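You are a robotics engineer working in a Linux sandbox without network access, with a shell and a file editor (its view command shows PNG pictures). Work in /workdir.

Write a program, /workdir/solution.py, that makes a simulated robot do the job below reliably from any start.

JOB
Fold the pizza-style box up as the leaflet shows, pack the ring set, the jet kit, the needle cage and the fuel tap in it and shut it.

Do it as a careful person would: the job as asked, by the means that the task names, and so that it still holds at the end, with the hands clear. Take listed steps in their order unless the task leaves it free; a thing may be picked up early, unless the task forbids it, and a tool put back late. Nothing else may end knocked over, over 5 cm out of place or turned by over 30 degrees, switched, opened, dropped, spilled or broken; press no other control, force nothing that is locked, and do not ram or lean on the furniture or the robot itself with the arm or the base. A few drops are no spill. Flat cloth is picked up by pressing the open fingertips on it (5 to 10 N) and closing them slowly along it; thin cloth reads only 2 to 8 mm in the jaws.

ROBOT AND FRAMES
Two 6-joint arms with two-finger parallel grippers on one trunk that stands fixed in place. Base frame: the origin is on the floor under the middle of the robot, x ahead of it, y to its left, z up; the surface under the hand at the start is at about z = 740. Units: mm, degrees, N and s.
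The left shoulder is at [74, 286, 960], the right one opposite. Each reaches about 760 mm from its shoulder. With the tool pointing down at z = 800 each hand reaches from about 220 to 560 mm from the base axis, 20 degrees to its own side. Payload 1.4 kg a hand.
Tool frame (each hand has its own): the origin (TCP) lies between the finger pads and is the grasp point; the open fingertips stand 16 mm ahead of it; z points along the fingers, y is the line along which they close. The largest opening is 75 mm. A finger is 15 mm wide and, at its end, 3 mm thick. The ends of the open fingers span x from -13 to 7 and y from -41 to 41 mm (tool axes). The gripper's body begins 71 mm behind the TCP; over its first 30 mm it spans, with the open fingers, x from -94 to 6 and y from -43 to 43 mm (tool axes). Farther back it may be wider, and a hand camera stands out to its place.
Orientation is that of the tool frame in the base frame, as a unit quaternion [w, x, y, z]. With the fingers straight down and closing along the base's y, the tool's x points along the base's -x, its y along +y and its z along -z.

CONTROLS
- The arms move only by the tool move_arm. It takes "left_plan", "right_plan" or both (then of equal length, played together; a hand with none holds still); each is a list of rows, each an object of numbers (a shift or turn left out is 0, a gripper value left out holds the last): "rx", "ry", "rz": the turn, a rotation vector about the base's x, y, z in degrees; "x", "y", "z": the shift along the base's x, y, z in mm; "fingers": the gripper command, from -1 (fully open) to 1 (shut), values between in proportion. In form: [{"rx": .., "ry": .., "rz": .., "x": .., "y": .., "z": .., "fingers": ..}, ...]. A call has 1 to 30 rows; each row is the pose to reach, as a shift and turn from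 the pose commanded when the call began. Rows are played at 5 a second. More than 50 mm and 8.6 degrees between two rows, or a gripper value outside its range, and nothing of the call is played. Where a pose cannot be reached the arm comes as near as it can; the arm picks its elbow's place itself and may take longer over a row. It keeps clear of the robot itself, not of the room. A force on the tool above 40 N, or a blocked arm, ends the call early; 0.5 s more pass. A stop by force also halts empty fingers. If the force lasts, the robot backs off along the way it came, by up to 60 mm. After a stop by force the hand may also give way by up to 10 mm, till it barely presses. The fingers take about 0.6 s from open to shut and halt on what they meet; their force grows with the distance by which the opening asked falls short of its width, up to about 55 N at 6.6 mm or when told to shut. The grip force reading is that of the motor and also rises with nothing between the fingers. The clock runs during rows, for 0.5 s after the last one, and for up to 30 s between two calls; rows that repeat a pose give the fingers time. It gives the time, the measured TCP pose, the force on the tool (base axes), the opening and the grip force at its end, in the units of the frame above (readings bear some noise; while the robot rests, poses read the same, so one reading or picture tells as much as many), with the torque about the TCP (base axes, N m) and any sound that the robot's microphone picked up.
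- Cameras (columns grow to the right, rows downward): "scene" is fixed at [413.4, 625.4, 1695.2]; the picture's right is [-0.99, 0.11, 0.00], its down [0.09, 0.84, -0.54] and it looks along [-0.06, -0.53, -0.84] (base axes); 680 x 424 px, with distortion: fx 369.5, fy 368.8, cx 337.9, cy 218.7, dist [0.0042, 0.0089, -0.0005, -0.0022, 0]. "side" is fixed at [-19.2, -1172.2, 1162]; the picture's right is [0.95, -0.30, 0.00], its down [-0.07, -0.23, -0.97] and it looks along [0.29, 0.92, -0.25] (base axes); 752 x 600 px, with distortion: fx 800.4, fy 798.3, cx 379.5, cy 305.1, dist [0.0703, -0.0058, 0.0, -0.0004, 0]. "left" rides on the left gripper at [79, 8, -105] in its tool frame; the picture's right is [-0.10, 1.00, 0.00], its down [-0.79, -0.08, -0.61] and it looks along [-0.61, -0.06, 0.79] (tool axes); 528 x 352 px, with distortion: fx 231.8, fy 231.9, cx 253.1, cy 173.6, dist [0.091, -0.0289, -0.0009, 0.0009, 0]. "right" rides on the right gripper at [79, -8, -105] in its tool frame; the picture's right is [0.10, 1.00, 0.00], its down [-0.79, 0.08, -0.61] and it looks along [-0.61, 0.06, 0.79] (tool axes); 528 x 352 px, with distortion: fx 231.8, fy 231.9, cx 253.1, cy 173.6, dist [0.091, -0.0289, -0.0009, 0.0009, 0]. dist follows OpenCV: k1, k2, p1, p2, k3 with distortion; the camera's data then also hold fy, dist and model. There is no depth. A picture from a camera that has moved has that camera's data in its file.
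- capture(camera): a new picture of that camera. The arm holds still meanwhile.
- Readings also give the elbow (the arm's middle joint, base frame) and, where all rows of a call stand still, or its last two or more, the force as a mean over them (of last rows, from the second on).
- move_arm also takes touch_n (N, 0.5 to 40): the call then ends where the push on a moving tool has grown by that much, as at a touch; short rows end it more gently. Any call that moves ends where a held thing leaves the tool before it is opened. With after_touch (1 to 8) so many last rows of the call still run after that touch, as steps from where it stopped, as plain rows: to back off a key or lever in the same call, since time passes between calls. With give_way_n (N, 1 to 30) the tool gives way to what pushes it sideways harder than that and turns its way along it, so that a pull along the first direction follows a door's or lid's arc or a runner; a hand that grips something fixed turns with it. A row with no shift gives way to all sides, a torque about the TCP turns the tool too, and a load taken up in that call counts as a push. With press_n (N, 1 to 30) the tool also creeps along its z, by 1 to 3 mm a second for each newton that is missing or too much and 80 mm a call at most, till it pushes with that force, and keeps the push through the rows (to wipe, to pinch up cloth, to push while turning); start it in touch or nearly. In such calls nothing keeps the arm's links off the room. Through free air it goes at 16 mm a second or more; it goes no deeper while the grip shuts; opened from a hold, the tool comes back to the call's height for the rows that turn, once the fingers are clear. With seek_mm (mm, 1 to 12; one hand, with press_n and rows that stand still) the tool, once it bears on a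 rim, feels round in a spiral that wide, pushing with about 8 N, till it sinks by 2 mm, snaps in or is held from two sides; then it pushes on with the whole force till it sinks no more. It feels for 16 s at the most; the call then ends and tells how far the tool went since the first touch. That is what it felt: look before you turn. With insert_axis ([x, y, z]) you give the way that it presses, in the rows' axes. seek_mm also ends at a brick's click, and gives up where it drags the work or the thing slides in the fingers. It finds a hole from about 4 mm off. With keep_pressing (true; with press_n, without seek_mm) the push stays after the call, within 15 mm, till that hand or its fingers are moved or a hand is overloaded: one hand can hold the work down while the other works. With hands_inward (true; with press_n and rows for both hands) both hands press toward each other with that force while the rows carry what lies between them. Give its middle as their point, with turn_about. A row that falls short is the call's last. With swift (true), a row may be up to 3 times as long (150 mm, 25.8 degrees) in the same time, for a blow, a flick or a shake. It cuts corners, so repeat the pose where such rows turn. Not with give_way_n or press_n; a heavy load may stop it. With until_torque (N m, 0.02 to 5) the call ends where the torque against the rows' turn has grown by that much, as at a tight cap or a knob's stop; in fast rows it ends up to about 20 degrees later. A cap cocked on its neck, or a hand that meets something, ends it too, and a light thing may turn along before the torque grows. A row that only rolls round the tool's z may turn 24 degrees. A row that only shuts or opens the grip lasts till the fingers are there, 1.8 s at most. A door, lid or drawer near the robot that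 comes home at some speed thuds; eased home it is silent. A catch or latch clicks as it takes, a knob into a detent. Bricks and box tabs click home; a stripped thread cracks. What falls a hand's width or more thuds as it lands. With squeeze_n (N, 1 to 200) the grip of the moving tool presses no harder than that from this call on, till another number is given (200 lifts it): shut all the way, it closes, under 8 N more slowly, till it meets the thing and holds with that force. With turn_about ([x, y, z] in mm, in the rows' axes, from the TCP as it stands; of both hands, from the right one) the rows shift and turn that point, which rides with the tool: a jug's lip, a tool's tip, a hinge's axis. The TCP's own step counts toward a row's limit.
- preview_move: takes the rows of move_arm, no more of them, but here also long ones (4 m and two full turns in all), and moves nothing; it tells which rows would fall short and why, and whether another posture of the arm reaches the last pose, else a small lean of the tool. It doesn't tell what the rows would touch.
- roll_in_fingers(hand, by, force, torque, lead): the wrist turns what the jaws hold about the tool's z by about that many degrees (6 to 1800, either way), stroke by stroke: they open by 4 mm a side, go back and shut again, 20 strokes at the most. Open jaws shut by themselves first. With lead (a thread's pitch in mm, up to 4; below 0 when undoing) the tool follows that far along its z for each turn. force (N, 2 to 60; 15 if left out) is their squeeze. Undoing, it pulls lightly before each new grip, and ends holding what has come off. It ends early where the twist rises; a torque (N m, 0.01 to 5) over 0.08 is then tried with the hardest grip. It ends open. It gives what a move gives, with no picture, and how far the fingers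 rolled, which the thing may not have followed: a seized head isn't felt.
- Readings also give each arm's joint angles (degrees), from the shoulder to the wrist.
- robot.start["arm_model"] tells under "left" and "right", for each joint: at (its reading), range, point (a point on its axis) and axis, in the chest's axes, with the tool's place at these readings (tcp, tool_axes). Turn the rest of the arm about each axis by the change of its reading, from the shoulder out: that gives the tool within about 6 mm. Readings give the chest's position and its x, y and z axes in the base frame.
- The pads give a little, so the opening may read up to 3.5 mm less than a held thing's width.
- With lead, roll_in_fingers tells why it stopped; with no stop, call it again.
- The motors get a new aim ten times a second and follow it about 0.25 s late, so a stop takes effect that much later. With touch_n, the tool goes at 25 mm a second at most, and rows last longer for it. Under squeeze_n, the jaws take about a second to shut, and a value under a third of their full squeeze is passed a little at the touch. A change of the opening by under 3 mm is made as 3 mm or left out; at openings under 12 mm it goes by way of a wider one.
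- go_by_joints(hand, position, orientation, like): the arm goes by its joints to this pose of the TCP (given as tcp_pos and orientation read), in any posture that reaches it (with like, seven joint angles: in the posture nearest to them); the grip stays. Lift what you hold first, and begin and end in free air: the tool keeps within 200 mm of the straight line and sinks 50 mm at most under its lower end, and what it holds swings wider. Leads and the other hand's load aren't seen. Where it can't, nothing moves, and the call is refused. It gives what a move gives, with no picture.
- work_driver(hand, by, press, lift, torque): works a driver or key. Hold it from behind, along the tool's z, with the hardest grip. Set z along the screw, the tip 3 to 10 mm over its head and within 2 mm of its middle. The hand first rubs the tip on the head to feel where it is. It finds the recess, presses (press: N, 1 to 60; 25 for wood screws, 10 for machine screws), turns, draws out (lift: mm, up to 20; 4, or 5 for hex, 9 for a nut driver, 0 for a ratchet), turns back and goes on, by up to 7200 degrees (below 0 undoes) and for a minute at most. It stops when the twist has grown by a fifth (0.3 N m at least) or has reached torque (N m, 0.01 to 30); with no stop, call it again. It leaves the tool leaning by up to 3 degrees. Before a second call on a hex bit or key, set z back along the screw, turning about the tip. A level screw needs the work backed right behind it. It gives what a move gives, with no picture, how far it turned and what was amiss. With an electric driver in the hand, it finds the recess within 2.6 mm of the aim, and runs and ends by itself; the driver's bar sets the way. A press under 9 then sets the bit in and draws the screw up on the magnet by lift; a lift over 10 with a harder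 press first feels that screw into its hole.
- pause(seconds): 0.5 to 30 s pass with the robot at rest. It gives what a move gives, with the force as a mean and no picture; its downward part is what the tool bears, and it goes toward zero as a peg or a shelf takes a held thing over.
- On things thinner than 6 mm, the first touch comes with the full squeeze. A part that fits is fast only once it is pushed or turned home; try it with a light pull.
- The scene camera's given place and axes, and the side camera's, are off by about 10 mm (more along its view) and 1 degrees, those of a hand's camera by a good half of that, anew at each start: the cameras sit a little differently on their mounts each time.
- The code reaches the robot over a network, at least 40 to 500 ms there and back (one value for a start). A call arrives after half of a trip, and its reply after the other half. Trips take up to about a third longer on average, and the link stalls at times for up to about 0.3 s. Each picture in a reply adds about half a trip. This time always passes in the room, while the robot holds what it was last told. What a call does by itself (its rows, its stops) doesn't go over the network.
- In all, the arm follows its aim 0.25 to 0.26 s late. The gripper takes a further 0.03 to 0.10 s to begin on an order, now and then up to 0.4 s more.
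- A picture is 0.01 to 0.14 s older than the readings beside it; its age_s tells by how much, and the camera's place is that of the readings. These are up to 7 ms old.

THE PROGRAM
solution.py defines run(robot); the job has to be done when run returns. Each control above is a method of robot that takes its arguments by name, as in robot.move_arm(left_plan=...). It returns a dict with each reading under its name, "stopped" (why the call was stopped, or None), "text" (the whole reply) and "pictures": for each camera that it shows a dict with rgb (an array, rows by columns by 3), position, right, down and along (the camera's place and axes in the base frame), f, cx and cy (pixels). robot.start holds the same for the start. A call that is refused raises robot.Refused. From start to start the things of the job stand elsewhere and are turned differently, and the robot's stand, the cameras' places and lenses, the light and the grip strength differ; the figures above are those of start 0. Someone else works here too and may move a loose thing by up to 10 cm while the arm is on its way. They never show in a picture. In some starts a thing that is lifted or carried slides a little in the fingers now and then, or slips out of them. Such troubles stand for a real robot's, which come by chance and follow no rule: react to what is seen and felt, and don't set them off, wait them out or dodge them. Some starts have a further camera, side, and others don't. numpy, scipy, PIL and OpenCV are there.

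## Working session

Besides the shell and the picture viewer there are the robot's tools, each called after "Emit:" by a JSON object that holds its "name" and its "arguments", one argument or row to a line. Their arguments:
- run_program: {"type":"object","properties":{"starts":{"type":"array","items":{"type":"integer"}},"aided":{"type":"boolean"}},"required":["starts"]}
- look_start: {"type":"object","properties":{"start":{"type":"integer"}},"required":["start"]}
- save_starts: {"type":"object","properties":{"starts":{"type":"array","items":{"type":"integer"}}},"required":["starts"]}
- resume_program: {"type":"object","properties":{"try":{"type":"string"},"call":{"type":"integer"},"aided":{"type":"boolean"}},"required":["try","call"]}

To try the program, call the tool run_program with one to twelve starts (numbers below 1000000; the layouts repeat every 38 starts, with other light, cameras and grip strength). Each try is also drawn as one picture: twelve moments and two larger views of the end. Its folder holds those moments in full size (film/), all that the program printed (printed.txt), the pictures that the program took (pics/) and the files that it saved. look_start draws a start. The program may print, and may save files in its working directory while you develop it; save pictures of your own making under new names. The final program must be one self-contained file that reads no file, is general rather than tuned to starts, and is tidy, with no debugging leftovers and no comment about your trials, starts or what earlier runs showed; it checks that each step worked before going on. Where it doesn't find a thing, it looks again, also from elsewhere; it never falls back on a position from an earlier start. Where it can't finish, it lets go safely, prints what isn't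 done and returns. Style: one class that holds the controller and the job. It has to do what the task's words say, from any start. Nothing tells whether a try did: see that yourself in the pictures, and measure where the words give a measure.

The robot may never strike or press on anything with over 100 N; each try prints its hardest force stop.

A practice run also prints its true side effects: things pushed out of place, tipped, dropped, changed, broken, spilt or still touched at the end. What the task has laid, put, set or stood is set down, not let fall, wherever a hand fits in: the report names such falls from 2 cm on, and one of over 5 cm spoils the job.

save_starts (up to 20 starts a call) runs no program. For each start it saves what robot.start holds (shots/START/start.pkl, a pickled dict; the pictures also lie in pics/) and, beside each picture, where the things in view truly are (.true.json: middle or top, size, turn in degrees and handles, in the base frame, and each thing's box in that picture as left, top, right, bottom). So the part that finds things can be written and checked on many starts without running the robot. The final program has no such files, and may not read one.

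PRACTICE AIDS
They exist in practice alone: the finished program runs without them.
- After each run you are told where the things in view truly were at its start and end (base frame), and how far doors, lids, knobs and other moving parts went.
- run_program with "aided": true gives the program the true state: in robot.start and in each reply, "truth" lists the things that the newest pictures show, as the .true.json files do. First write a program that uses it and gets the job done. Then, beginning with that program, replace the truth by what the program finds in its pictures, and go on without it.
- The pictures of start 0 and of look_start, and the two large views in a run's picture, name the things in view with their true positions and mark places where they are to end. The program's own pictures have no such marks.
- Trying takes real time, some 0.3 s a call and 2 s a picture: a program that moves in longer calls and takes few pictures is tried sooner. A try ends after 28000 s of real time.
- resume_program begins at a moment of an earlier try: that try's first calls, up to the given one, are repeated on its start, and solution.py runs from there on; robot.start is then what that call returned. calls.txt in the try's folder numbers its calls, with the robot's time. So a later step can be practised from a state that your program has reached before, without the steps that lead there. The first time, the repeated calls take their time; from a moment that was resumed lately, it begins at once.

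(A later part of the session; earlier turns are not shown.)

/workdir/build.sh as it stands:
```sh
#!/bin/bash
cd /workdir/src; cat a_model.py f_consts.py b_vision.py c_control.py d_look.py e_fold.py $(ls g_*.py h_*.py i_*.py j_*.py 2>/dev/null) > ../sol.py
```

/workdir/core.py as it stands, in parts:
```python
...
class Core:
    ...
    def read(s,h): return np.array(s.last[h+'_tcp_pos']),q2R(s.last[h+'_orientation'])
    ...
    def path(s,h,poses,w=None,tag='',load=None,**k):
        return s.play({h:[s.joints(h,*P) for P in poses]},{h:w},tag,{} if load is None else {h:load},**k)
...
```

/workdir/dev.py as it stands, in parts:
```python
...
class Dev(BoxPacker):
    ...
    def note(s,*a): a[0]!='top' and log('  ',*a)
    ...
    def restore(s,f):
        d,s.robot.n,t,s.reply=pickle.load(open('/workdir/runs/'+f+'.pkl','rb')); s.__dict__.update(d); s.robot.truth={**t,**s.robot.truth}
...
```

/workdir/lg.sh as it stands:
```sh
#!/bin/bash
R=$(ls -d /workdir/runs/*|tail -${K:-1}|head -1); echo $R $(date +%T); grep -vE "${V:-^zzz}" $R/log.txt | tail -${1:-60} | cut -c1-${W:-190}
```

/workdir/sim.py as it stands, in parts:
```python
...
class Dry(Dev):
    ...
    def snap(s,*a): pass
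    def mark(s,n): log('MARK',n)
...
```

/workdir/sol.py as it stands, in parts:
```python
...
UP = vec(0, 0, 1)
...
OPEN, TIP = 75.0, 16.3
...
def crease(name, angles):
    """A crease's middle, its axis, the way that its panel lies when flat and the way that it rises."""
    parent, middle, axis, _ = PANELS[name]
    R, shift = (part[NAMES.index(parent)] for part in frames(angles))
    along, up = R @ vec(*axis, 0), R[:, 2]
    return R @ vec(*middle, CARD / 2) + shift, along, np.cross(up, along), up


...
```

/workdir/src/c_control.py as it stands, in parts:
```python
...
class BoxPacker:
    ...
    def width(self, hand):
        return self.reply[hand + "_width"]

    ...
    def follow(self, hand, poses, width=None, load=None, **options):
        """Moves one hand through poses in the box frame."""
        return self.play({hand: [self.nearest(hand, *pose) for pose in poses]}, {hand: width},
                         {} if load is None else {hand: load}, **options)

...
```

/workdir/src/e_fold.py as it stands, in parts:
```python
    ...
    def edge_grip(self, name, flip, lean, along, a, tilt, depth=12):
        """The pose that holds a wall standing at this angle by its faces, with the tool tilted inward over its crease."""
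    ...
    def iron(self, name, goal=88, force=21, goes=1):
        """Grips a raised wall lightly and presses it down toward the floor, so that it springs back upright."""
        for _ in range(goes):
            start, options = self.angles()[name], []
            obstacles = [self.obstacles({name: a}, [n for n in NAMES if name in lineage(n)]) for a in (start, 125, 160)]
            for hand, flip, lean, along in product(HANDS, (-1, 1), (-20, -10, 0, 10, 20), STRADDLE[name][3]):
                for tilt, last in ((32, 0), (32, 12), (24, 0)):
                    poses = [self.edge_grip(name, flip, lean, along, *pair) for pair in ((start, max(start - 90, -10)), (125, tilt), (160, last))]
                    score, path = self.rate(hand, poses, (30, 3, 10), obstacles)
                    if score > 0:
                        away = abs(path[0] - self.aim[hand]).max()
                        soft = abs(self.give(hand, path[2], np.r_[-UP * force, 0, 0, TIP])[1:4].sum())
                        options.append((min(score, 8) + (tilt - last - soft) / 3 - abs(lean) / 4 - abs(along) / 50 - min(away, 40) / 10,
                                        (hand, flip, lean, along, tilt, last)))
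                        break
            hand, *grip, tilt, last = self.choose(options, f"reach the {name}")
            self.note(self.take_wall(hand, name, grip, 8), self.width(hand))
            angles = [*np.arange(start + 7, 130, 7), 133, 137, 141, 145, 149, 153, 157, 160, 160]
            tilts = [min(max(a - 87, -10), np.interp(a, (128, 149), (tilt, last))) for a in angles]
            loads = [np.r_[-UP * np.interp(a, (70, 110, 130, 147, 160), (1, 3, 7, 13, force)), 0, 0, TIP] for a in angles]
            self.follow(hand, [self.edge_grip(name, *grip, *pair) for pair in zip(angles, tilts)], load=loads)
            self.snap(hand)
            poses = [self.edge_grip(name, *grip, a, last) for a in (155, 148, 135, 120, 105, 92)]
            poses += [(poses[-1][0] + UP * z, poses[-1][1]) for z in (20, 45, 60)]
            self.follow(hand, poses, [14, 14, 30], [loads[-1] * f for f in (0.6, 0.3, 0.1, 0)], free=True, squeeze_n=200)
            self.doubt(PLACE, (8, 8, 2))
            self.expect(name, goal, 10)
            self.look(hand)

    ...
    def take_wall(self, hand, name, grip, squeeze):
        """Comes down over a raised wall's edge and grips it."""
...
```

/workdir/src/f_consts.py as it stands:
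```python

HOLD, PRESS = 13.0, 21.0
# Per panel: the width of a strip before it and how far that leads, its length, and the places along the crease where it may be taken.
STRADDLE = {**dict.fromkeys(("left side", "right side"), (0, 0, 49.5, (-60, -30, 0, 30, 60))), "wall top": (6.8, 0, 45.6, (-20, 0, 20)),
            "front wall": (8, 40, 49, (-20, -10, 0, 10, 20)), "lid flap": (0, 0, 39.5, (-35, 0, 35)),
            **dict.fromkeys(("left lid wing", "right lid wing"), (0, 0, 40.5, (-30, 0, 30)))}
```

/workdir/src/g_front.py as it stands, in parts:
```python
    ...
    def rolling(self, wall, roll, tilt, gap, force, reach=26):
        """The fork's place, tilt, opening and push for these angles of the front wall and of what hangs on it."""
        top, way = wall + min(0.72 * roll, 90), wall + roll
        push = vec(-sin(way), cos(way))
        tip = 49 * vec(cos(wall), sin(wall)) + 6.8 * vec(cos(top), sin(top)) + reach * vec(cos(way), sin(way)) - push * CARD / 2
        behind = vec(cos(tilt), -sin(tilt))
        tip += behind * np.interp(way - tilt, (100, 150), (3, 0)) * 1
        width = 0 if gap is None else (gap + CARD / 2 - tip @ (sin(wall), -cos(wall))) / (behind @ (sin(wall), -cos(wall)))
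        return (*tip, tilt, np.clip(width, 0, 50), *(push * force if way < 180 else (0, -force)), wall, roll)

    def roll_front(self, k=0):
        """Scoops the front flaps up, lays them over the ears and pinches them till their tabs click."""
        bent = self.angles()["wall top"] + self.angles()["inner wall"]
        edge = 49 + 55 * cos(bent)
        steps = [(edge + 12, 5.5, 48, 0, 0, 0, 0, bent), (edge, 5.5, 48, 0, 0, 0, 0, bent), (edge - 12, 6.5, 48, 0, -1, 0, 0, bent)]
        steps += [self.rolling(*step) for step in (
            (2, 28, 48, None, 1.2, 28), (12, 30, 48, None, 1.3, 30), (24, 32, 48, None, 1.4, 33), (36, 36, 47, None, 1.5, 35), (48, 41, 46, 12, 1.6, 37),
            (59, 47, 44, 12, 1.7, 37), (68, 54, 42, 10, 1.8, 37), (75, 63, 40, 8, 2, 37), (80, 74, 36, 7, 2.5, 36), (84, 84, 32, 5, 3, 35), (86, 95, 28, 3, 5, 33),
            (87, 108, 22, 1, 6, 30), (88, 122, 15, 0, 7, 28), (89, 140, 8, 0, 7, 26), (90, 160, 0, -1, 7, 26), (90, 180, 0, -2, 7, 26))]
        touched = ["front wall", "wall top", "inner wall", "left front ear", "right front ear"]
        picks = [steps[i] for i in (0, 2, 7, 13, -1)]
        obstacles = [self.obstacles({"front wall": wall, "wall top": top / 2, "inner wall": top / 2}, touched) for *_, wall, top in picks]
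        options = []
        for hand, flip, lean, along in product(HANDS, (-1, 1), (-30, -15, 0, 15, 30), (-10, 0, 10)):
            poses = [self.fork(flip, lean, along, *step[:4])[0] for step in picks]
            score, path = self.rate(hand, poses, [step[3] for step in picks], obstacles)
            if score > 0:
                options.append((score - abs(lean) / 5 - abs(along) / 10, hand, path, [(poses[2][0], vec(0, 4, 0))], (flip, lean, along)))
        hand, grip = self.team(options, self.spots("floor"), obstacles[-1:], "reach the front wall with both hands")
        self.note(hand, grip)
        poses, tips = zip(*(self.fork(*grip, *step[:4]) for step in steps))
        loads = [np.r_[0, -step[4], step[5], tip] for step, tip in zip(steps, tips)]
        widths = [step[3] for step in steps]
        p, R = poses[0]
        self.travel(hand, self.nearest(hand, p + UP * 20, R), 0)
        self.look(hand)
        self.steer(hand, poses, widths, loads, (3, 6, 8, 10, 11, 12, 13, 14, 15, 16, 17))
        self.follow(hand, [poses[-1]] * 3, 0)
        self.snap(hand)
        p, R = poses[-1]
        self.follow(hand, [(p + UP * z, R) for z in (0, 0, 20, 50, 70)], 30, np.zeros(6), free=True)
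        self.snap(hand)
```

```bash
cd /workdir && V=strokes ./lg.sh 70
```

```text
/workdir/runs/040_start7 09:32:11
start 09:28:57
choose move the box 63 41.3 left left side 1
55 162s travel l:[-99 22 87] e[-0.8 -2 -1.9] a[0 0 0] F[3 -9 -2] w34/0 D9 | 385 -28 8
56 look left 83/136 d [0.4 -0.8 -1.4] boxerr [-0.1 0.1 -0.2] | 385 -28 8
57 165s take_wall l:[-97 26 52] e[0.8 1.3 -1.5] a[0 0 0] F[0 1 2] w34/0 D10 | 385 -28 8
59 170s slide l:[-104 -52 53] e[3.3 1.4 0.7] a[0 -1 0] F[-3 13 3] w2/30 D15 | 392 -99 11
61 173s slide l:[-93 26 108] e[3.2 0.1 -0.8] a[0 0 0] F[-1 2 -3] w30/0 D18 | 392 -99 11
62 look left 94/144 d [0.5 0.4 -1.7] boxerr [-0.1 0.1 0.1] | 392 -99 11
MARK slid call 62 09:29:16
choose reach the right side 24 9.1 right 1 0 30 32 0
63 178s travel l:[7 509 192] e[0.7 1.5 2 ] a[1 0 0] F[5 0 3] w30/0 D2 | 392 -99 11
64 183s travel r:[99 -28 87] e[-0.2 2.4 -1.9] a[0 0 0] F[-14 -2 -1] w34/0 D8 | 392 -99 11
65 look right 84/119 d [7. 3.7 2.3] boxerr [-0.2 -0.2 0.1] | 392 -99 11
66 185s take_wall r:[99 -33 54] e[-0.2 -2.5 0.2] a[0 0 0] F[13 1 -2] w34/0 D11 | 392 -99 11
True 2.0
68 192s iron r:[61 -35 15] e[9.5 -4.2 -15.6] a[-1 -2 0] F[6 1 21] w3/10 D98 | 372 -103 11 RS=93 LFE=2
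70 196s iron r:[88 -30 118] e[2.9 0.3 2.9] a[0 0 0] F[-1 1 -3] w30/0 D15 | 365 -104 11 RS=72
71 look right 88/124 d [-2.6 -2.2 -6.4] boxerr [-0.1 0.2 -0.2] | 365 -104 11
choose reach the left side 47 12.1 right 1 0 0 32 0
72 203s travel r:[-97 1 89] e[0.9 0.5 0.3] a[0 0 0] F[5 3 0] w34/0 D4 | 365 -104 11
73 look right 124/162 d [2.6 -2.2 -1. ] boxerr [-0.3 0.1 -0.6] | 365 -104 11
74 205s take_wall r:[-98 0 54] e[0 -0.3 0.4] a[0 0 1] F[-1 1 3] w34/0 D7 | 365 -104 11
True 2.4
76 213s iron r:[-73 -2 20] e[-0.2 0.9 0.4] a[0 0 0] F[2 2 0] w3/5 D0 | 378 -101 10 t1 LS=94 ['stopped in row 18 (right hand): the force on the tool passed its limit at 40 N (the readings are
78 216s iron r:[-81 3 124] e[3.8 2.2 9.2] a[1 -1 0] F[0 -1 -4] w30/0 D11 | 385 -98 11 LS=77
79 look right 147/196 d [-1. -1.5 0.7] boxerr [0. 0.1 -0.5] | 385 -98 11
MARK ironed call 79 09:30:14
choose reach the right front ear with both hands 1 35.7 right [-45. 229. 19.] 1 99 0
80 221s travel l:[-52 232 37] e[-6.9 2.3 1.7] a[1 1 0] F[0 0 2] w0/42 D10 | 385 -98 11
81 224s team l:[-47 230 15] e[-1.9 0.3 -4.2] a[0 0 0] F[-2 -2 17] w0/43 D27 | 385 -98 11
82 227s travel r:[102 -128 76] e[-1.5 -4 -4.5] a[0 0 0] F[-5 0 1] w34/0 D10 | 385 -98 11
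83 look right 118/167 d [2.8 5.7 3.7] boxerr [-0.1 -0.2 -0.2] | 385 -98 11
84 229s turn_ear r:[103 -123 48] e[-0.1 1.2 1.7] a[0 0 0] F[0 -1 3] w34/0 D14 | 385 -98 11
2.4
86 238s turn_ear r:[70 -55 50] e[-2.4 1 -0.4] a[0 0 0] F[8 1 -1] w2/19 D13 | 386 -98 11 RS=90 RFE=152
87 241s turn_ear r:[51 -89 50] e[0.8 1.6 0.9] a[0 0 0] F[1 0 -3] w2/19 D19 | 386 -98 11 RFE=86
89 244s turn_ear r:[51 -90 107] e[0.8 -0.4 2.5] a[0 0 0] F[-1 0 -2] w26/0 D14 | 386 -98 11 RS=76 RFE=80
90 look right 103/146 d [1.1 0.6 -0.6] boxerr [-0.1 -0.1 -0.2] | 386 -98 11
MARK rfe call 90 09:30:55
choose reach the left front ear with both hands 1 37.0 right 1 89 0
91 250s travel r:[-99 -123 81] e[-2.2 1 -1.2] a[0 0 0] F[1 2 2] w34/0 D7 | 386 -98 11
92 look right 73/115 d [1.5 0.3 -1.3] boxerr [-0.1 -0.1 -0.1] | 386 -98 11
93 253s turn_ear r:[-97 -122 47] e[-0.7 2 -1 ] a[0 0 1] F[-1 3 3] w34/0 D5 | 386 -98 11
2.4
95 261s turn_ear r:[-72 -53 47] e[0.5 3.5 -2.7] a[0 -1 0] F[5 3 -4] w3/18 D8 | 384 -98 10 LS=89 LFE=152
96 264s turn_ear r:[-52 -88 48] e[-2.4 3.1 -0.9] a[1 0 0] F[6 1 -2] w3/18 D8 | 384 -98 10 LFE=87 LID=2
98 267s turn_ear r:[-50 -87 104] e[1.8 1.1 1.2] a[0 0 0] F[0 -1 -3] w26/0 D10 | 384 -98 10 LS=78 LFE=80
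99 look right 178/256 d [-1.9 -0.7 0.6] boxerr [0. 0. 0.2] | 384 -98 10
MARK ears call 99 09:31:36
```

```bash
cd /workdir
python3 - <<'E'
s=open('src/e_fold.py').read()
a=s.index("            self.note(self.take_wall(hand, name, grip, 8)"); b=s.index("            self.snap(hand)\n            poses = [self.edge_grip(name, *grip, a, last)")
s=s[:a]+'''            self.note(self.take_wall(hand, name, grip, 30), self.width(hand))
            top = 92 + tilt
            for squeeze, angles in ((30, np.linspace(start + 6, top, 7)), (10, np.linspace(top + 4, 144, 6)), (3, (148, 152, 156, 160, 160))):
                tilts = [min(max(a - 90, -10), np.interp(a, (top + 4, 152), (tilt, last))) for a in angles]
                loads = [np.r_[-UP * np.interp(a, (90, top, 144, 160), (0, 7, 13, force)), 0, 0, TIP] for a in angles]
                self.follow(hand, [self.edge_grip(name, *grip, *pair) for pair in zip(angles, tilts)], 0, loads, squeeze_n=squeeze)
'''+s[b:]
open('src/e_fold.py','w').write(s)
E
./build.sh; cat > solution.py <<'E'
import sys; sys.path.insert(0,'/workdir')
from dev import *
def run(robot):
    s=Dev(robot); s.restore('040_start7/slid')
    s.iron('right side'); s.iron('left side'); s.mark('ironed')
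E
python3 sim.py 7 2>&1 | grep -E "choose|strokes|rror|Unf"
```

```text
choose reach the right side 24 9.1 right 1 0 30 32 0
choose reach the left side 45 11.7 right 1 0 0 32 0
```

Emit:
{"name": "resume_program", "arguments": {
  "try": "040_start7",
  "call": 62,
  "aided": true
}}

```text
start 7: the program ran to its end; ended at 221 s after 21 calls; force stops 0; side effects: none; picture: runs/041_start7/film.png
truly, at the start (base frame, mm): pizza-style box middle [380.0, 66.0, 741.0], turned 10.0 degrees; ring set middle [274.0, -379.0, 749.0], turned 7.0 degrees; pizza-style box inside top [379.0, 67.0, 743.0], turned 10.0 degrees; jet kit middle [302.0, -273.0, 750.0], turned 102.0 degrees; needle cage middle [389.0, -245.0, 750.0], turned -100.0 degrees; fuel tap middle [463.0, -367.0, 750.0], turned -101.0 degrees; pizza-style box left side middle [270.0, 47.0, 741.0], turned to 0.0 degrees (shut 90.0, open 0.0); pizza-style box left front ear middle [289.0, -69.0, 741.0], turned to -0.0 degrees (shut 90.0, open 0.0); pizza-style box front wall middle [399.0, -49.0, 741.0], turned to -0.0 degrees (shut 90.0, open 0.0); pizza-style box wall top middle [403.0, -77.0, 741.0], turned to -0.0 degrees (shut 90.0, open 0.0); pizza-style box inner wall middle [408.0, -104.0, 741.0], turned to 0.0 degrees (shut 90.0, open 0.0); pizza-style box left back ear middle [251.0, 161.0, 741.0], turned to 0.0 degrees (shut 90.0, open 0.0); pizza-style box back wall middle [360.0, 180.0, 741.0], turned to -0.0 degrees (shut 90.0, open 0.0); pizza-style box right side middle [489.0, 84.0, 741.0], turned to 0.0 degrees (shut 90.0, open 0.0); pizza-style box right front ear middle [508.0, -32.0, 741.0], turned to -0.0 degrees (shut 90.0, open 0.0); pizza-style box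 right back ear middle [470.0, 198.0, 741.0], turned to 0.0 degrees (shut 90.0, open 0.0)
truly, at the end (base frame, mm): pizza-style box middle [380.0, -100.0, 741.0], turned 12.0 degrees; ring set middle [274.0, -379.0, 749.0], turned 7.0 degrees; pizza-style box inside top [380.0, -98.0, 743.0], turned 12.0 degrees; jet kit middle [277.0, -280.0, 750.0], turned 113.0 degrees; needle cage middle [404.0, -321.0, 750.0], turned -79.0 degrees; fuel tap middle [463.0, -367.0, 750.0], turned -101.0 degrees; pizza-style box left side middle [290.0, -118.0, 766.0], turned to 77.4 degrees (shut 90.0, open 0.0); pizza-style box left back ear middle [267.0, -5.0, 765.0], turned to -0.8 degrees (shut 90.0, open 0.0); pizza-style box left front ear middle [314.0, -233.0, 766.0], turned to 1.0 degrees (shut 90.0, open 0.0); pizza-style box back wall middle [357.0, 14.0, 741.0], turned to -0.0 degrees (shut 90.0, open 0.0); pizza-style box front wall middle [403.0, -214.0, 742.0], turned to 0.2 degrees (shut 90.0, open 0.0); pizza-style box wall top middle [409.0, -241.0, 742.0], turned to 0.0 degrees (shut 90.0, open 0.0); pizza-style box right side middle [473.0, -81.0, 765.0], turned to 71.6 degrees (shut 90.0, open 0.0); pizza-style box inner wall middle [414.0, -268.0, 742.0], turned to -0.1 degrees (shut 90.0, open 0.0); pizza-style box right back ear middle [451.0, 32.0, 764.0], turned to -2.8 degrees (shut 90.0, open 0.0); pizza-style box right front ear middle [497.0, -196.0, 764.0], turned to -2.7 degrees (shut 90.0, open 0.0)
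truly, parts that move: pizza-style box left side turns from 90 (shut) to 0 (open) degrees: 0 at the start, 0 to 118.4 on the way, 77.4 at the end; pizza-style box left front ear turns from 90 (shut) to 0 (open) degrees: -0 at the start, -0.8 to 1.7 on the way, 1 at the end; pizza-style box front wall turns from 90 (shut) to 0 (open) degrees: -0 at the start, -0 to 0.8 on the way, 0.2 at the end; pizza-style box wall top turns from 90 (shut) to 0 (open) degrees: -0 at the start, -0 to -0 on the way, 0 at the end; pizza-style box inner wall turns from 90 (shut) to 0 (open) degrees: 0 at the start, -0.1 to 0 on the way, -0.1 at the end; pizza-style box left back ear turns from 90 (shut) to 0 (open) degrees: 0 at the start, -0.8 to 0 on the way, -0.8 at the end; pizza-style box back wall turns from 90 (shut) to 0 (open) degrees: -0 at the start, -0 to 0.2 on the way, -0 at the end; pizza-style box right side turns from 90 (shut) to 0 (open) degrees: 0 at the start, 0 to 118.8 on the way, 71.6 at the end
```

```bash
cd /workdir && V=strokes ./lg.sh 70
```

```text
/workdir/runs/041_start7 09:35:02
start 09:33:37
choose reach the right side 24 9.1 right 1 0 30 32 0
63 178s travel l:[8 508 192] e[1.4 0.7 2.4] a[1 0 0] F[5 0 2] w30/0 D1 | 392 -99 11
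64 182s travel r:[100 -29 88] e[0.2 1.9 -1 ] a[0 0 0] F[-14 -2 0] w34/0 D8 | 392 -99 11
65 look right 81/121 d [6.8 3.9 2.2] boxerr [-0.2 -0.2 0.1] | 392 -99 11
66 185s take_wall r:[99 -34 53] e[0.1 -2.8 -0.6] a[0 0 0] F[12 0 -1] w34/0 D11 | 392 -99 11
True 2.0
68 190s iron r:[43 -31 49] e[-13.7 -0.7 2.5] a[0 3 1] F[-3 -3 15] w2/31 D48 | 373 -101 12 RS=119 LFE=1
69 192s iron r:[65 -30 39] e[12 0.6 -0.1] a[0 -3 1] F[-3 1 13] w3/12 D85 | 381 -98 12 RS=104
70 194s iron r:[55 -35 15] e[3.3 -4 -15.8] a[-1 -1 0] F[4 2 20] w3/5 D94 | 366 -103 12 RS=92
72 198s iron r:[87 -29 119] e[1.7 1.6 4 ] a[0 -1 0] F[0 1 -2] w30/0 D14 | 363 -103 11 RS=72
73 look right 93/124 d [-2.6 -4.2 -7.4] boxerr [-0.1 0.2 0.1] | 363 -103 11
choose reach the left side 44 12.0 right 1 0 0 32 0
74 205s travel r:[-97 1 90] e[1.1 0.2 1 ] a[0 0 0] F[4 3 0] w34/0 D3 | 363 -103 11
75 look right 121/164 d [2.8 -0.7 -0.7] boxerr [-0.2 0. -0.4] | 363 -103 11
76 207s take_wall r:[-98 1 54] e[-0.2 0.3 -0.3] a[0 0 1] F[0 1 4] w34/0 D7 | 363 -103 11
True 2.0
78 213s iron r:[-47 2 42] e[10.4 1.6 -4 ] a[0 -3 0] F[-6 -1 8] w2/30 D21 | 380 -97 10 LS=118
79 216s iron r:[-60 2 39] e[-6.5 1.3 -0.4] a[1 1 -1] F[1 1 13] w3/11 D23 | 380 -96 11 LS=102
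80 218s iron r:[-73 -4 15] e[-21.3 -4.8 -16 ] a[0 5 0] F[-2 -1 15] w3/6 D24 | 376 -100 11 LS=95
82 221s iron r:[-86 1 118] e[-0.6 0.4 2.5] a[0 0 0] F[0 -1 -4] w30/0 D9 | 380 -100 12 LS=77
83 look right 132/190 d [-0.6 -2.3 1. ] boxerr [-0. 0.1 -0.6] | 380 -100 12
MARK ironed call 83 09:34:47
```

```bash
cd /workdir && python3 - <<'E'
s=open('src/e_fold.py').read()
a=s.index("            top = 92 + tilt\n"); b=s.index("            self.snap(hand)\n            poses = [self.edge_grip(name, *grip, a, last)")
s=s[:a]+'''            top = 90 + tilt
            angles = np.linspace(start + 6, top, 7)
            self.follow(hand, [self.edge_grip(name, *grip, a, max(a - 90, -10)) for a in angles], rest=0,
                        load=[np.r_[-UP * np.interp(a, (100, top), (0, 5)), 0, 0, TIP] for a in angles])
            steps = [(top + 2, 1, 8, 0), (top + 6, 1, 11, 0), (132, 1, 14, 0), (136, 1, 17, 0), (139, 1, 18, 0), (141, 1, 18, 0), (142, 1, 18, 0),
                     (144, 0.8, 18, 14), (147, 0.6, 19, 14), (150, 0.4, 20, 14), (153, 0.2, force, 14), (156, 0, force, 14), (158, 0, force, 14), (158, 0, force, 14)]
            loads = [np.r_[(-crease(name, {})[2] * 0.15 - UP) * f, 0, 0, TIP] for _, _, f, _ in steps]
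            self.follow(hand, [self.edge_grip(name, *grip, a, last + (tilt - last) * share) for a, share, _, _ in steps],
                        [step[3] for step in steps], loads, squeeze_n=10)
'''+s[b:]
open('src/e_fold.py','w').write(s)
E
./build.sh; python3 sim.py 7 2>&1 | grep -E "choose|strokes|rror|Unf"
```

```text
choose reach the right side 24 9.1 right 1 0 30 32 0
choose reach the left side 45 11.7 right 1 0 0 32 0
```

Emit:
{"name": "resume_program", "arguments": {
  "try": "040_start7",
  "call": 62,
  "aided": true
}}

```text
start 7: the program ran to its end; ended at 219 s after 19 calls; force stops 0; side effects: none; picture: runs/042_start7/film.png
truly, at the start (base frame, mm): pizza-style box middle [380.0, 66.0, 741.0], turned 10.0 degrees; ring set middle [274.0, -379.0, 749.0], turned 7.0 degrees; pizza-style box inside top [379.0, 67.0, 743.0], turned 10.0 degrees; jet kit middle [302.0, -273.0, 750.0], turned 102.0 degrees; needle cage middle [389.0, -245.0, 750.0], turned -100.0 degrees; fuel tap middle [463.0, -367.0, 750.0], turned -101.0 degrees; pizza-style box left side middle [270.0, 47.0, 741.0], turned to 0.0 degrees (shut 90.0, open 0.0); pizza-style box left front ear middle [289.0, -69.0, 741.0], turned to -0.0 degrees (shut 90.0, open 0.0); pizza-style box front wall middle [399.0, -49.0, 741.0], turned to -0.0 degrees (shut 90.0, open 0.0); pizza-style box wall top middle [403.0, -77.0, 741.0], turned to -0.0 degrees (shut 90.0, open 0.0); pizza-style box inner wall middle [408.0, -104.0, 741.0], turned to 0.0 degrees (shut 90.0, open 0.0); pizza-style box left back ear middle [251.0, 161.0, 741.0], turned to 0.0 degrees (shut 90.0, open 0.0); pizza-style box back wall middle [360.0, 180.0, 741.0], turned to -0.0 degrees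 (shut 90.0, open 0.0); pizza-style box right side middle [489.0, 84.0, 741.0], turned to 0.0 degrees (shut 90.0, open 0.0); pizza-style box right front ear middle [508.0, -32.0, 741.0], turned to -0.0 degrees (shut 90.0, open 0.0); pizza-style box right back ear middle [470.0, 198.0, 741.0], turned to 0.0 degrees (shut 90.0, open 0.0)
truly, at the end (base frame, mm): pizza-style box middle [384.0, -96.0, 742.0], turned 12.0 degrees; ring set middle [274.0, -379.0, 749.0], turned 7.0 degrees; pizza-style box inside top [384.0, -94.0, 743.0], turned 12.0 degrees; jet kit middle [268.0, -281.0, 750.0], turned 111.0 degrees; needle cage middle [404.0, -322.0, 750.0], turned -78.0 degrees; fuel tap middle [463.0, -367.0, 750.0], turned -101.0 degrees; pizza-style box left side middle [294.0, -115.0, 766.0], turned to 77.7 degrees (shut 90.0, open 0.0); pizza-style box left front ear middle [318.0, -230.0, 765.0], turned to -1.2 degrees (shut 90.0, open 0.0); pizza-style box left back ear middle [269.0, -2.0, 765.0], turned to -1.2 degrees (shut 90.0, open 0.0); pizza-style box front wall middle [408.0, -210.0, 742.0], turned to 0.1 degrees (shut 90.0, open 0.0); pizza-style box back wall middle [360.0, 18.0, 742.0], turned to -0.0 degrees (shut 90.0, open 0.0); pizza-style box wall top middle [414.0, -237.0, 742.0], turned to 0.0 degrees (shut 90.0, open 0.0); pizza-style box right side middle [476.0, -76.0, 765.0], turned to 72.3 degrees (shut 90.0, open 0.0); pizza-style box inner wall middle [420.0, -264.0, 742.0], turned to -0.1 degrees (shut 90.0, open 0.0); pizza-style box right front ear middle [502.0, -191.0, 764.0], turned to -2.9 degrees (shut 90.0, open 0.0); pizza-style box right back ear middle [453.0, 37.0, 764.0], turned to -2.8 degrees (shut 90.0, open 0.0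)
truly, parts that move: pizza-style box left side turns from 90 (shut) to 0 (open) degrees: 0 at the start, 0 to 117.5 on the way, 77.7 at the end; pizza-style box left front ear turns from 90 (shut) to 0 (open) degrees: -0 at the start, -1.2 to 1.2 on the way, -1.2 at the end; pizza-style box front wall turns from 90 (shut) to 0 (open) degrees: -0 at the start, -0 to 0.3 on the way, 0.1 at the end; pizza-style box wall top turns from 90 (shut) to 0 (open) degrees: -0 at the start, -0 to -0 on the way, 0 at the end; pizza-style box inner wall turns from 90 (shut) to 0 (open) degrees: 0 at the start, -0.1 to 0 on the way, -0.1 at the end; pizza-style box left back ear turns from 90 (shut) to 0 (open) degrees: 0 at the start, -1.2 to 0 on the way, -1.2 at the end; pizza-style box back wall turns from 90 (shut) to 0 (open) degrees: -0 at the start, -0 to 0.1 on the way, -0 at the end; pizza-style box right side turns from 90 (shut) to 0 (open) degrees: 0 at the start, 0 to 117.1 on the way, 72.3 at the end
```

```bash
cd /workdir && V=strokes ./lg.sh 70
```

```text
/workdir/runs/042_start7 09:37:01
start 09:35:46
choose reach the right side 24 9.1 right 1 0 30 32 0
63 178s travel l:[7 508 192] e[0.8 0.6 2.2] a[1 0 0] F[4 0 2] w30/0 D1 | 392 -99 11
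64 182s travel r:[99 -29 86] e[-0.5 2 -2.6] a[0 0 0] F[-11 -2 -1] w34/0 D8 | 392 -99 11
65 look right 86/119 d [7.2 3.6 1.8] boxerr [-0.2 -0.2 0.1] | 392 -99 11
66 185s take_wall r:[100 -33 54] e[0.7 -2 0.6] a[0 -1 0] F[12 0 0] w34/0 D11 | 392 -99 11
True 2.0
68 190s iron r:[42 -33 51] e[-16 -2.1 4.1] a[0 4 0] F[-1 -1 9] w2/30 D31 | 371 -104 12 RS=117 LFE=1
69 194s iron r:[51 -35 14] e[-0.7 -3.8 -17.6] a[-1 -1 1] F[2 1 20] w14/9 D115 | 369 -103 11 RS=94
71 198s iron r:[87 -30 120] e[2.2 0.8 5.2] a[1 -1 0] F[0 1 -3] w30/0 D13 | 363 -105 12 RS=72
72 look right 90/125 d [-2.3 -2.4 -6. ] boxerr [-0.1 0.2 -0.2] | 363 -105 12
choose reach the left side 43 12.1 right 1 0 0 32 0
73 205s travel r:[-98 0 91] e[0.2 -0.6 1.8] a[0 0 0] F[5 3 -1] w34/0 D3 | 363 -105 12
74 look right 130/167 d [1.7 -3. -1.4] boxerr [-0.3 0.1 -0.8] | 363 -105 12
75 207s take_wall r:[-98 1 54] e[0.1 0 0.2] a[0 0 1] F[-1 1 3] w34/0 D7 | 363 -105 12
True 2.0
77 211s iron r:[-46 3 43] e[11.9 2.1 -4 ] a[1 -4 0] F[-3 0 6] w2/30 D15 | 381 -97 11 LS=118
78 215s iron r:[-59 -2 16] e[-7 -2.4 -16.3] a[0 2 1] F[0 1 14] w15/4 D19 | 383 -96 12 LS=93 LFE=-1
80 218s iron r:[-86 1 118] e[-0.5 0.3 2.5] a[0 -1 -1] F[1 -2 -3] w30/0 D9 | 384 -96 12 LS=78
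81 look right 133/180 d [-0.6 -1. 0.5] boxerr [-0. 0. -0.2] | 384 -96 12
MARK ironed call 81 09:36:45
```

```bash
cd /workdir
python3 - <<'E'
s=open('src/g_front.py').read()
a=s.index("        steps = [(edge + 12"); b=s.index("        touched = [")
s=s[:a]+'''        steps = [(edge + 12, 5.5, 48, 0, 0, 0, 0, bent), (edge, 5.5, 48, 0, 0, 0, 0, bent), (edge - 9, 6.5, 48, 0, -1, 0, 0, bent)]
        steps += [self.rolling(*step) for step in (
            (2, 28, 48, None, 1.2, 38), (15, 30, 48, None, 1.2, 39), (30, 31, 48, None, 1.3, 39), (45, 33, 48, None, 1.4, 39), (56, 38, 47, 14, 1.6, 39),
            (61, 48, 45, 10, 1.8, 38), (63, 62, 42, 6, 2, 37), (63, 78, 38, 3, 2.4, 36), (64, 92, 34, 1, 2.8, 35), (72, 96, 30, 0, 3, 33), (80, 95, 26, 0, 3, 31),
            (86, 94, 22, 0, 3.5, 29), (87, 106, 18, 0, 5, 27), (88, 122, 13, 0, 6, 26), (88, 140, 8, 0, 6, 25), (89, 160, 0, -1, 6, 24), (90, 180, 0, -2, 6, 24))]
'''+s[b:]
s=s.replace("for i in (0, 2, 7, 13, -1)]","for i in (0, 2, 8, 14, -1)]").replace("np.clip(width, 0, 50)","np.clip(width, 0, 65)").replace("(3, 6, 8, 10, 11, 12, 13, 14, 15, 16, 17)","(3, 6, 8, 10, 11, 12, 13, 14, 15, 16, 17, 18, 19)")
open('src/g_front.py','w').write(s)
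E
./build.sh; cat > solution.py <<'E'
import sys; sys.path.insert(0,'/workdir')
from dev import *
def run(robot):
    s=Dev(robot); s.restore('033_start7/top')
    s.roll_front(); s.mark('front')
E
python3 sim.py 7 2>&1 | grep -E "choose|strokes|rror|Unf"
```

```text
strokes [0, 9]
choose reach the front wall with both hands 9 37.8 right [1. 115. 19.] 74 3
```

Emit:
{"name": "resume_program", "arguments": {
  "try": "033_start7",
  "call": 104,
  "aided": true
}}

```text
start 7: the program ran to its end; ended at 348 s after 22 calls; force stops 0; side effects: po box back is still touched; picture: runs/043_start7/film.png
truly, at the start (base frame, mm): pizza-style box middle [380.0, 66.0, 741.0], turned 10.0 degrees; ring set middle [274.0, -379.0, 749.0], turned 7.0 degrees; pizza-style box inside top [379.0, 67.0, 743.0], turned 10.0 degrees; jet kit middle [302.0, -273.0, 750.0], turned 102.0 degrees; needle cage middle [389.0, -245.0, 750.0], turned -100.0 degrees; fuel tap middle [463.0, -367.0, 750.0], turned -101.0 degrees; pizza-style box left side middle [270.0, 47.0, 741.0], turned to 0.0 degrees (shut 90.0, open 0.0); pizza-style box left front ear middle [289.0, -69.0, 741.0], turned to -0.0 degrees (shut 90.0, open 0.0); pizza-style box front wall middle [399.0, -49.0, 741.0], turned to -0.0 degrees (shut 90.0, open 0.0); pizza-style box wall top middle [403.0, -77.0, 741.0], turned to -0.0 degrees (shut 90.0, open 0.0); pizza-style box inner wall middle [408.0, -104.0, 741.0], turned to 0.0 degrees (shut 90.0, open 0.0); pizza-style box left back ear middle [251.0, 161.0, 741.0], turned to 0.0 degrees (shut 90.0, open 0.0); pizza-style box back wall middle [360.0, 180.0, 741.0], turned to -0.0 degrees (shut 90.0, open 0.0); pizza-style box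 right side middle [489.0, 84.0, 741.0], turned to 0.0 degrees (shut 90.0, open 0.0); pizza-style box right front ear middle [508.0, -32.0, 741.0], turned to -0.0 degrees (shut 90.0, open 0.0); pizza-style box right back ear middle [470.0, 198.0, 741.0], turned to 0.0 degrees (shut 90.0, open 0.0)
truly, at the end (base frame, mm): pizza-style box middle [404.0, -12.0, 742.0], turned 11.0 degrees; ring set middle [274.0, -379.0, 749.0], turned 7.0 degrees; pizza-style box inside top [404.0, -10.0, 743.0], turned 11.0 degrees; jet kit middle [302.0, -273.0, 750.0], turned 102.0 degrees; needle cage middle [389.0, -246.0, 750.0], turned -99.0 degrees; fuel tap middle [463.0, -367.0, 750.0], turned -101.0 degrees; pizza-style box back wall middle [382.0, 102.0, 742.0], turned to -0.1 degrees (shut 90.0, open 0.0); pizza-style box inner wall middle [421.0, -99.0, 800.0], turned to 0.8 degrees (shut 90.0, open 0.0); pizza-style box wall top middle [425.0, -123.0, 786.0], turned to 88.3 degrees (shut 90.0, open 0.0); pizza-style box front wall middle [424.0, -114.0, 763.0], turned to 60.2 degrees (shut 90.0, open 0.0); pizza-style box left back ear middle [287.0, 84.0, 764.0], turned to 0.3 degrees (shut 90.0, open 0.0); pizza-style box right back ear middle [479.0, 120.0, 763.0], turned to -1.4 degrees (shut 90.0, open 0.0); pizza-style box left front ear middle [350.0, -108.0, 776.0], turned to 98.1 degrees (shut 90.0, open 0.0); pizza-style box right front ear middle [490.0, -81.0, 776.0], turned to 98.1 degrees (shut 90.0, open 0.0); pizza-style box lid middle [361.0, 212.0, 741.0], turned to 0.1 degrees (shut 90.0, open 0.0); pizza-style box left side middle [308.0, -30.0, 764.0], turned to 63.5 degrees (shut 90.0, open 0.0)
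truly, parts that move: pizza-style box left side turns from 90 (shut) to 0 (open) degrees: 0 at the start, 0 to 78.4 on the way, 63.5 at the end; pizza-style box left front ear turns from 90 (shut) to 0 (open) degrees: -0 at the start, -0 to 171.5 on the way, 98.1 at the end; pizza-style box front wall turns from 90 (shut) to 0 (open) degrees: -0 at the start, -0.2 to 108.7 on the way, 60.2 at the end; pizza-style box wall top turns from 90 (shut) to 0 (open) degrees: -0 at the start, -0 to 158.8 on the way, 88.3 at the end; pizza-style box inner wall turns from 90 (shut) to 0 (open) degrees: 0 at the start, -13.6 to 16.2 on the way, 0.8 at the end; pizza-style box left back ear turns from 90 (shut) to 0 (open) degrees: 0 at the start, 0 to 0.3 on the way, 0.3 at the end; pizza-style box back wall turns from 90 (shut) to 0 (open) degrees: -0 at the start, -0.1 to 2.6 on the way, -0.1 at the end; pizza-style box right side turns from 90 (shut) to 0 (open) degrees: 0 at the start, 0 to 76 on the way, 76 at the end
```

```bash
cd /workdir && V=strokes ./lg.sh 70
```

```text
/workdir/runs/043_start7 09:41:47
start 09:40:05
choose reach the front wall with both hands 9 37.8 right [1. 115. 19.] 74 3
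105 317s travel l:[0 114 36] e[-0.4 -0.6 0.6] a[-1 0 0] F[-4 4 1] w0/39 D5 | 404 -13 11 RS=76
106 320s team l:[-3 117 17] e[-3.7 2 -1.9] a[0 0 0] F[3 0 18] w0/40 D44 | 404 -13 11
right (1, 0, 0)
107 324s travel r:[-4 -220 33] e[-4.8 -3.1 -4.4] a[0 1 0] F[-1 2 2] w0/42 D6 | 404 -13 11
108 look right 100/199 d [1.4 -0.2 3.4] boxerr [-0. -0. -0.4] | 404 -13 11
109 326s roll_front r:[-6 -194 15] e[-6.3 2 -4 ] a[0 1 0] F[6 -4 -4] w0/43 D18 | 404 -13 11 WT=14
110 327s roll_front r:[4 -175 74] e[-1.2 -1.3 -2.3] a[-1 0 0] F[7 -5 -3] w0/42 D19 | 404 -13 11 t3 LS=76 FW=16 WT=29 IW=14 BW=3
111 329s roll_front r:[2 -145 82] e[-0.8 0.3 -2.3] a[0 0 0] F[7 -5 -2] w40/0 D12 | 404 -13 11 t3 FW=50 WT=32 IW=16
112 330s roll_front r:[-1 -118 79] e[-3.3 2.7 -1.8] a[1 1 0] F[8 -4 0] w43/0 D6 | 404 -13 11 FW=74 WT=30 BW=0
113 331s roll_front r:[1 -111 75] e[-2.3 3.3 0.5] a[1 0 0] F[0 -2 -1] w43/0 D13 | 404 -13 11 FW=82 WT=29 IW=14
114 332s roll_front r:[2 -107 68] e[-1.6 0.9 0.8] a[1 0 0] F[6 -3 2] w43/1 D5 | 404 -13 11 LFE=96 RFE=96 FW=91 WT=27
115 334s roll_front r:[1 -101 64] e[-1.2 -3.5 0.2] a[1 1 -1] F[-1 -5 4] w40/0 D12 | 404 -13 11 LFE=124 RFE=127 FW=97 WT=34
116 335s roll_front r:[2 -95 66] e[-0.4 -8 2.6] a[0 0 0] F[-3 -4 3] w40/0 D12 | 404 -13 11 LS=71 LFE=138 RFE=148 FW=102
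117 336s roll_front r:[1 -90 66] e[0 -12.7 4.9] a[-2 0 0] F[-8 -5 10] w40/0 D24 | 404 -13 11 LFE=145 RFE=151 FW=104 WT=38
118 338s roll_front r:[1 -84 61] e[0.4 -11.1 7.5] a[-1 0 0] F[-6 -5 11] w36/0 D31 | 404 -13 11 LS=68 LFE=153 RFE=154 FW=106 WT=57
119 339s roll_front r:[1 -74 52] e[0.9 -1.7 6.6] a[0 0 0] F[-5 -3 11] w32/2 D33 | 404 -13 11 LS=64 LFE=168 RFE=168 FW=109 WT=88
120 340s roll_front r:[1 -74 43] e[1 5.5 2.5] a[2 0 0] F[-6 -1 9] w25/6 D31 | 404 -13 11 LFE=172 RFE=172 FW=107 WT=113
121 342s roll_front r:[1 -80 50] e[0.6 -1 0.5] a[0 0 0] F[0 -1 3] w17/12 D0 | 404 -13 11 LFE=168 RFE=168 FW=94 WT=135 IW=7 ['stopped in row 2 (right hand): the held thing left the tool; the 
122 343s roll_front r:[1 -85 48] e[1.8 7.7 11.9] a[2 0 0] F[2 2 17] w13/36 D47 | 404 -12 11 LFE=166 RFE=166 FW=88 WT=151 IW=-5
123 345s roll_front r:[1 -84 48] e[0.3 3.1 5.4] a[2 0 0] F[-8 -4 11] w13/35 D31 | 404 -12 11 WT=154 IW=-8
125 347s roll_front r:[2 -88 112] e[0.9 -1.3 -0.6] a[0 -1 0] F[0 -1 -3] w30/0 D15 | 404 -12 11 LFE=99 RFE=99 RBE=-1 FW=60 WT=89 IW=1
MARK front call 126 09:41:06
```

```bash
cd /workdir
python3 - <<'E'
s=open('src/g_front.py').read()
a=s.index("            (2, 28, 48"); b=s.index("        touched = [")
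s=s[:a]+'''            (2, 30, 48, None, 1.2, 39), (15, 40, 48, None, 1.2, 40), (30, 43, 48, None, 1.3, 40), (45, 45, 48, 20, 1.4, 40), (58, 46, 47, 14, 1.6, 40),
            (70, 49, 45, 10, 1.8, 40), (76, 58, 42, 6, 2, 39), (77, 72, 38, 3, 2.4, 38), (77, 88, 34, 1, 2.8, 37), (80, 94, 30, 0, 3, 35), (83, 95, 26, 0, 3, 32),
            (86, 96, 22, 0, 3.5, 29), (87, 108, 18, 0, 5, 27), (88, 122, 13, 0, 6, 26), (88, 140, 8, 0, 6, 25), (89, 160, 0, -1, 6, 24), (90, 180, 0, -2, 6, 24))]
'''+s[b:]
open('src/g_front.py','w').write(s)
E
./build.sh
```

```text
(no output)
```

Emit:
{"name": "resume_program", "arguments": {
  "try": "033_start7",
  "call": 104,
  "aided": true
}}

```text
start 7: the program ran to its end; ended at 347 s after 22 calls; force stops 0; side effects: po box back is still touched; picture: runs/044_start7/film.png
truly, at the start (base frame, mm): pizza-style box middle [380.0, 66.0, 741.0], turned 10.0 degrees; ring set middle [274.0, -379.0, 749.0], turned 7.0 degrees; pizza-style box inside top [379.0, 67.0, 743.0], turned 10.0 degrees; jet kit middle [302.0, -273.0, 750.0], turned 102.0 degrees; needle cage middle [389.0, -245.0, 750.0], turned -100.0 degrees; fuel tap middle [463.0, -367.0, 750.0], turned -101.0 degrees; pizza-style box left side middle [270.0, 47.0, 741.0], turned to 0.0 degrees (shut 90.0, open 0.0); pizza-style box left front ear middle [289.0, -69.0, 741.0], turned to -0.0 degrees (shut 90.0, open 0.0); pizza-style box front wall middle [399.0, -49.0, 741.0], turned to -0.0 degrees (shut 90.0, open 0.0); pizza-style box wall top middle [403.0, -77.0, 741.0], turned to -0.0 degrees (shut 90.0, open 0.0); pizza-style box inner wall middle [408.0, -104.0, 741.0], turned to 0.0 degrees (shut 90.0, open 0.0); pizza-style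 box left back ear middle [251.0, 161.0, 741.0], turned to 0.0 degrees (shut 90.0, open 0.0); pizza-style box back wall middle [360.0, 180.0, 741.0], turned to -0.0 degrees (shut 90.0, open 0.0); pizza-style box right side middle [489.0, 84.0, 741.0], turned to 0.0 degrees (shut 90.0, open 0.0); pizza-style box right front ear middle [508.0, -32.0, 741.0], turned to -0.0 degrees (shut 90.0, open 0.0); pizza-style box right back ear middle [470.0, 198.0, 741.0], turned to 0.0 degrees (shut 90.0, open 0.0)
truly, at the end (base frame, mm): pizza-style box middle [405.0, -13.0, 741.0], turned 11.0 degrees; ring set middle [274.0, -379.0, 749.0], turned 7.0 degrees; pizza-style box inside top [404.0, -11.0, 743.0], turned 11.0 degrees; jet kit middle [302.0, -273.0, 750.0], turned 102.0 degrees; needle cage middle [389.0, -246.0, 750.0], turned -99.0 degrees; fuel tap middle [463.0, -367.0, 750.0], turned -101.0 degrees; pizza-style box back wall middle [383.0, 102.0, 741.0], turned to 0.0 degrees (shut 90.0, open 0.0); pizza-style box inner wall middle [426.0, -124.0, 809.0], turned to 30.0 degrees (shut 90.0, open 0.0); pizza-style box wall top middle [428.0, -132.0, 784.0], turned to 29.8 degrees (shut 90.0, open 0.0); pizza-style box front wall middle [425.0, -117.0, 761.0], turned to 52.4 degrees (shut 90.0, open 0.0); pizza-style box left back ear middle [294.0, 84.0, 766.0], turned to 0.1 degrees (shut 90.0, open 0.0); pizza-style box right back ear middle [473.0, 118.0, 765.0], turned to -3.3 degrees (shut 90.0, open 0.0); pizza-style box left front ear middle [360.0, -113.0, 771.0], turned to 86.1 degrees (shut 90.0, open 0.0); pizza-style box right front ear middle [482.0, -87.0, 771.0], turned to 91.8 degrees (shut 90.0, open 0.0); pizza-style box lid middle [362.0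, 211.0, 742.0], turned to 0.1 degrees (shut 90.0, open 0.0); pizza-style box left side middle [315.0, -30.0, 766.0], turned to 79.3 degrees (shut 90.0, open 0.0)
truly, parts that move: pizza-style box left side turns from 90 (shut) to 0 (open) degrees: 0 at the start, 0 to 84.3 on the way, 79.3 at the end; pizza-style box left front ear turns from 90 (shut) to 0 (open) degrees: -0 at the start, -0 to 109.9 on the way, 86.1 at the end; pizza-style box front wall turns from 90 (shut) to 0 (open) degrees: -0 at the start, -0.2 to 93.5 on the way, 52.4 at the end; pizza-style box wall top turns from 90 (shut) to 0 (open) degrees: -0 at the start, -0 to 56.6 on the way, 29.8 at the end; pizza-style box inner wall turns from 90 (shut) to 0 (open) degrees: 0 at the start, 0 to 59.4 on the way, 30 at the end; pizza-style box left back ear turns from 90 (shut) to 0 (open) degrees: 0 at the start, 0 to 0.1 on the way, 0.1 at the end; pizza-style box back wall turns from 90 (shut) to 0 (open) degrees: -0 at the start, -0 to 2.6 on the way, 0 at the end; pizza-style box right side turns from 90 (shut) to 0 (open) degrees: 0 at the start, 0 to 76 on the way, 76 at the end
```

```bash
cd /workdir && V=strokes ./lg.sh 19
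```

```text
/workdir/runs/044_start7 09:44:32
107 323s travel r:[-4 -220 33] e[-4.7 -3.1 -4.8] a[0 0 0] F[0 2 2] w0/44 D6 | 404 -13 11
108 look right 99/198 d [1.4 0. 3.1] boxerr [-0. -0. -0.5] | 404 -13 11
109 325s roll_front r:[-4 -194 16] e[-4.7 2.1 -3.3] a[0 1 0] F[8 -5 -4] w0/44 D17 | 404 -13 11 WT=15
110 327s roll_front r:[4 -170 77] e[-0.1 -3.8 -4.1] a[-1 0 0] F[8 -7 -2] w0/45 D21 | 404 -13 11 t3 LS=77 FW=17 WT=32 IW=16 BW=3
111 328s roll_front r:[0 -136 81] e[-1.3 0 -3.7] a[0 0 0] F[7 -5 -2] w45/0 D11 | 404 -13 11 t3 FW=59 WT=30
112 330s roll_front r:[0 -102 79] e[-1.8 2.6 -3.1] a[1 0 0] F[9 -2 -1] w48/0 D5 | 404 -13 11 LFE=88 FW=85 BW=0
113 331s roll_front r:[1 -95 76] e[-1.5 3.9 1.1] a[1 0 0] F[-2 -1 0] w48/0 D11 | 404 -13 11 LFE=96 RFE=98 FW=91
114 332s roll_front r:[1 -93 71] e[-1.5 2.1 6.2] a[2 1 -1] F[2 -3 8] w48/2 D29 | 404 -13 11 RFE=99 IW=22
115 334s roll_front r:[1 -86 65] e[-1.1 4.1 7.7] a[3 0 0] F[-2 -3 8] w46/1 D29 | 404 -13 11 LS=78 LFE=107 RFE=108 FW=94 WT=45
116 335s roll_front r:[1 -84 65] e[-1 5.2 10 ] a[3 1 -1] F[-5 -3 8] w43/2 D28 | 404 -13 11 WT=47 IW=26
117 336s roll_front r:[1 -82 64] e[-0.7 6.4 11.4] a[5 1 -1] F[-3 -4 13] w39/2 D32 | 404 -13 11 LS=80 LFE=110 RFE=110 WT=49 IW=30
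118 337s roll_front r:[1 -80 62] e[-0.8 8.9 15.6] a[5 1 -1] F[4 -3 15] w36/2 D49 | 404 -13 11 IW=35
119 338s roll_front r:[1 -79 62] e[-0.4 11.1 20.6] a[5 1 0] F[-5 -4 17] w33/7 D50 | 404 -13 11 LS=83 WT=47 IW=45
120 340s roll_front r:[1 -80 63] e[-0.2 13.8 25.9] a[5 0 0] F[-6 -2 19] w28/12 D54 | 404 -13 11 LFE=108 FW=92 WT=41 IW=55
121 341s roll_front r:[1 -80 67] e[0.1 13.9 31.8] a[4 0 0] F[-6 -1 20] w18/8 D58 | 404 -13 11 LFE=104 WT=39 IW=59
122 342s roll_front r:[1 -83 67] e[-0.2 14.6 33.9] a[4 0 0] F[2 2 26] w9/6 D69 | 405 -13 11 LFE=106 WT=50 IW=46
123 344s roll_front r:[2 -80 69] e[0.9 6.9 26 ] a[2 -1 0] F[-3 -2 21] w0/45 D58 | 405 -13 11 LS=84 LFE=108 WT=57 IW=35
125 346s roll_front r:[0 -91 111] e[-0.6 -3.4 -2.1] a[0 -1 0] F[0 0 -3] w30/0 D18 | 405 -13 11 LS=79 LFE=86 RFE=92 FW=52 WT=30 IW=30
MARK front call 126 09:43:57
```

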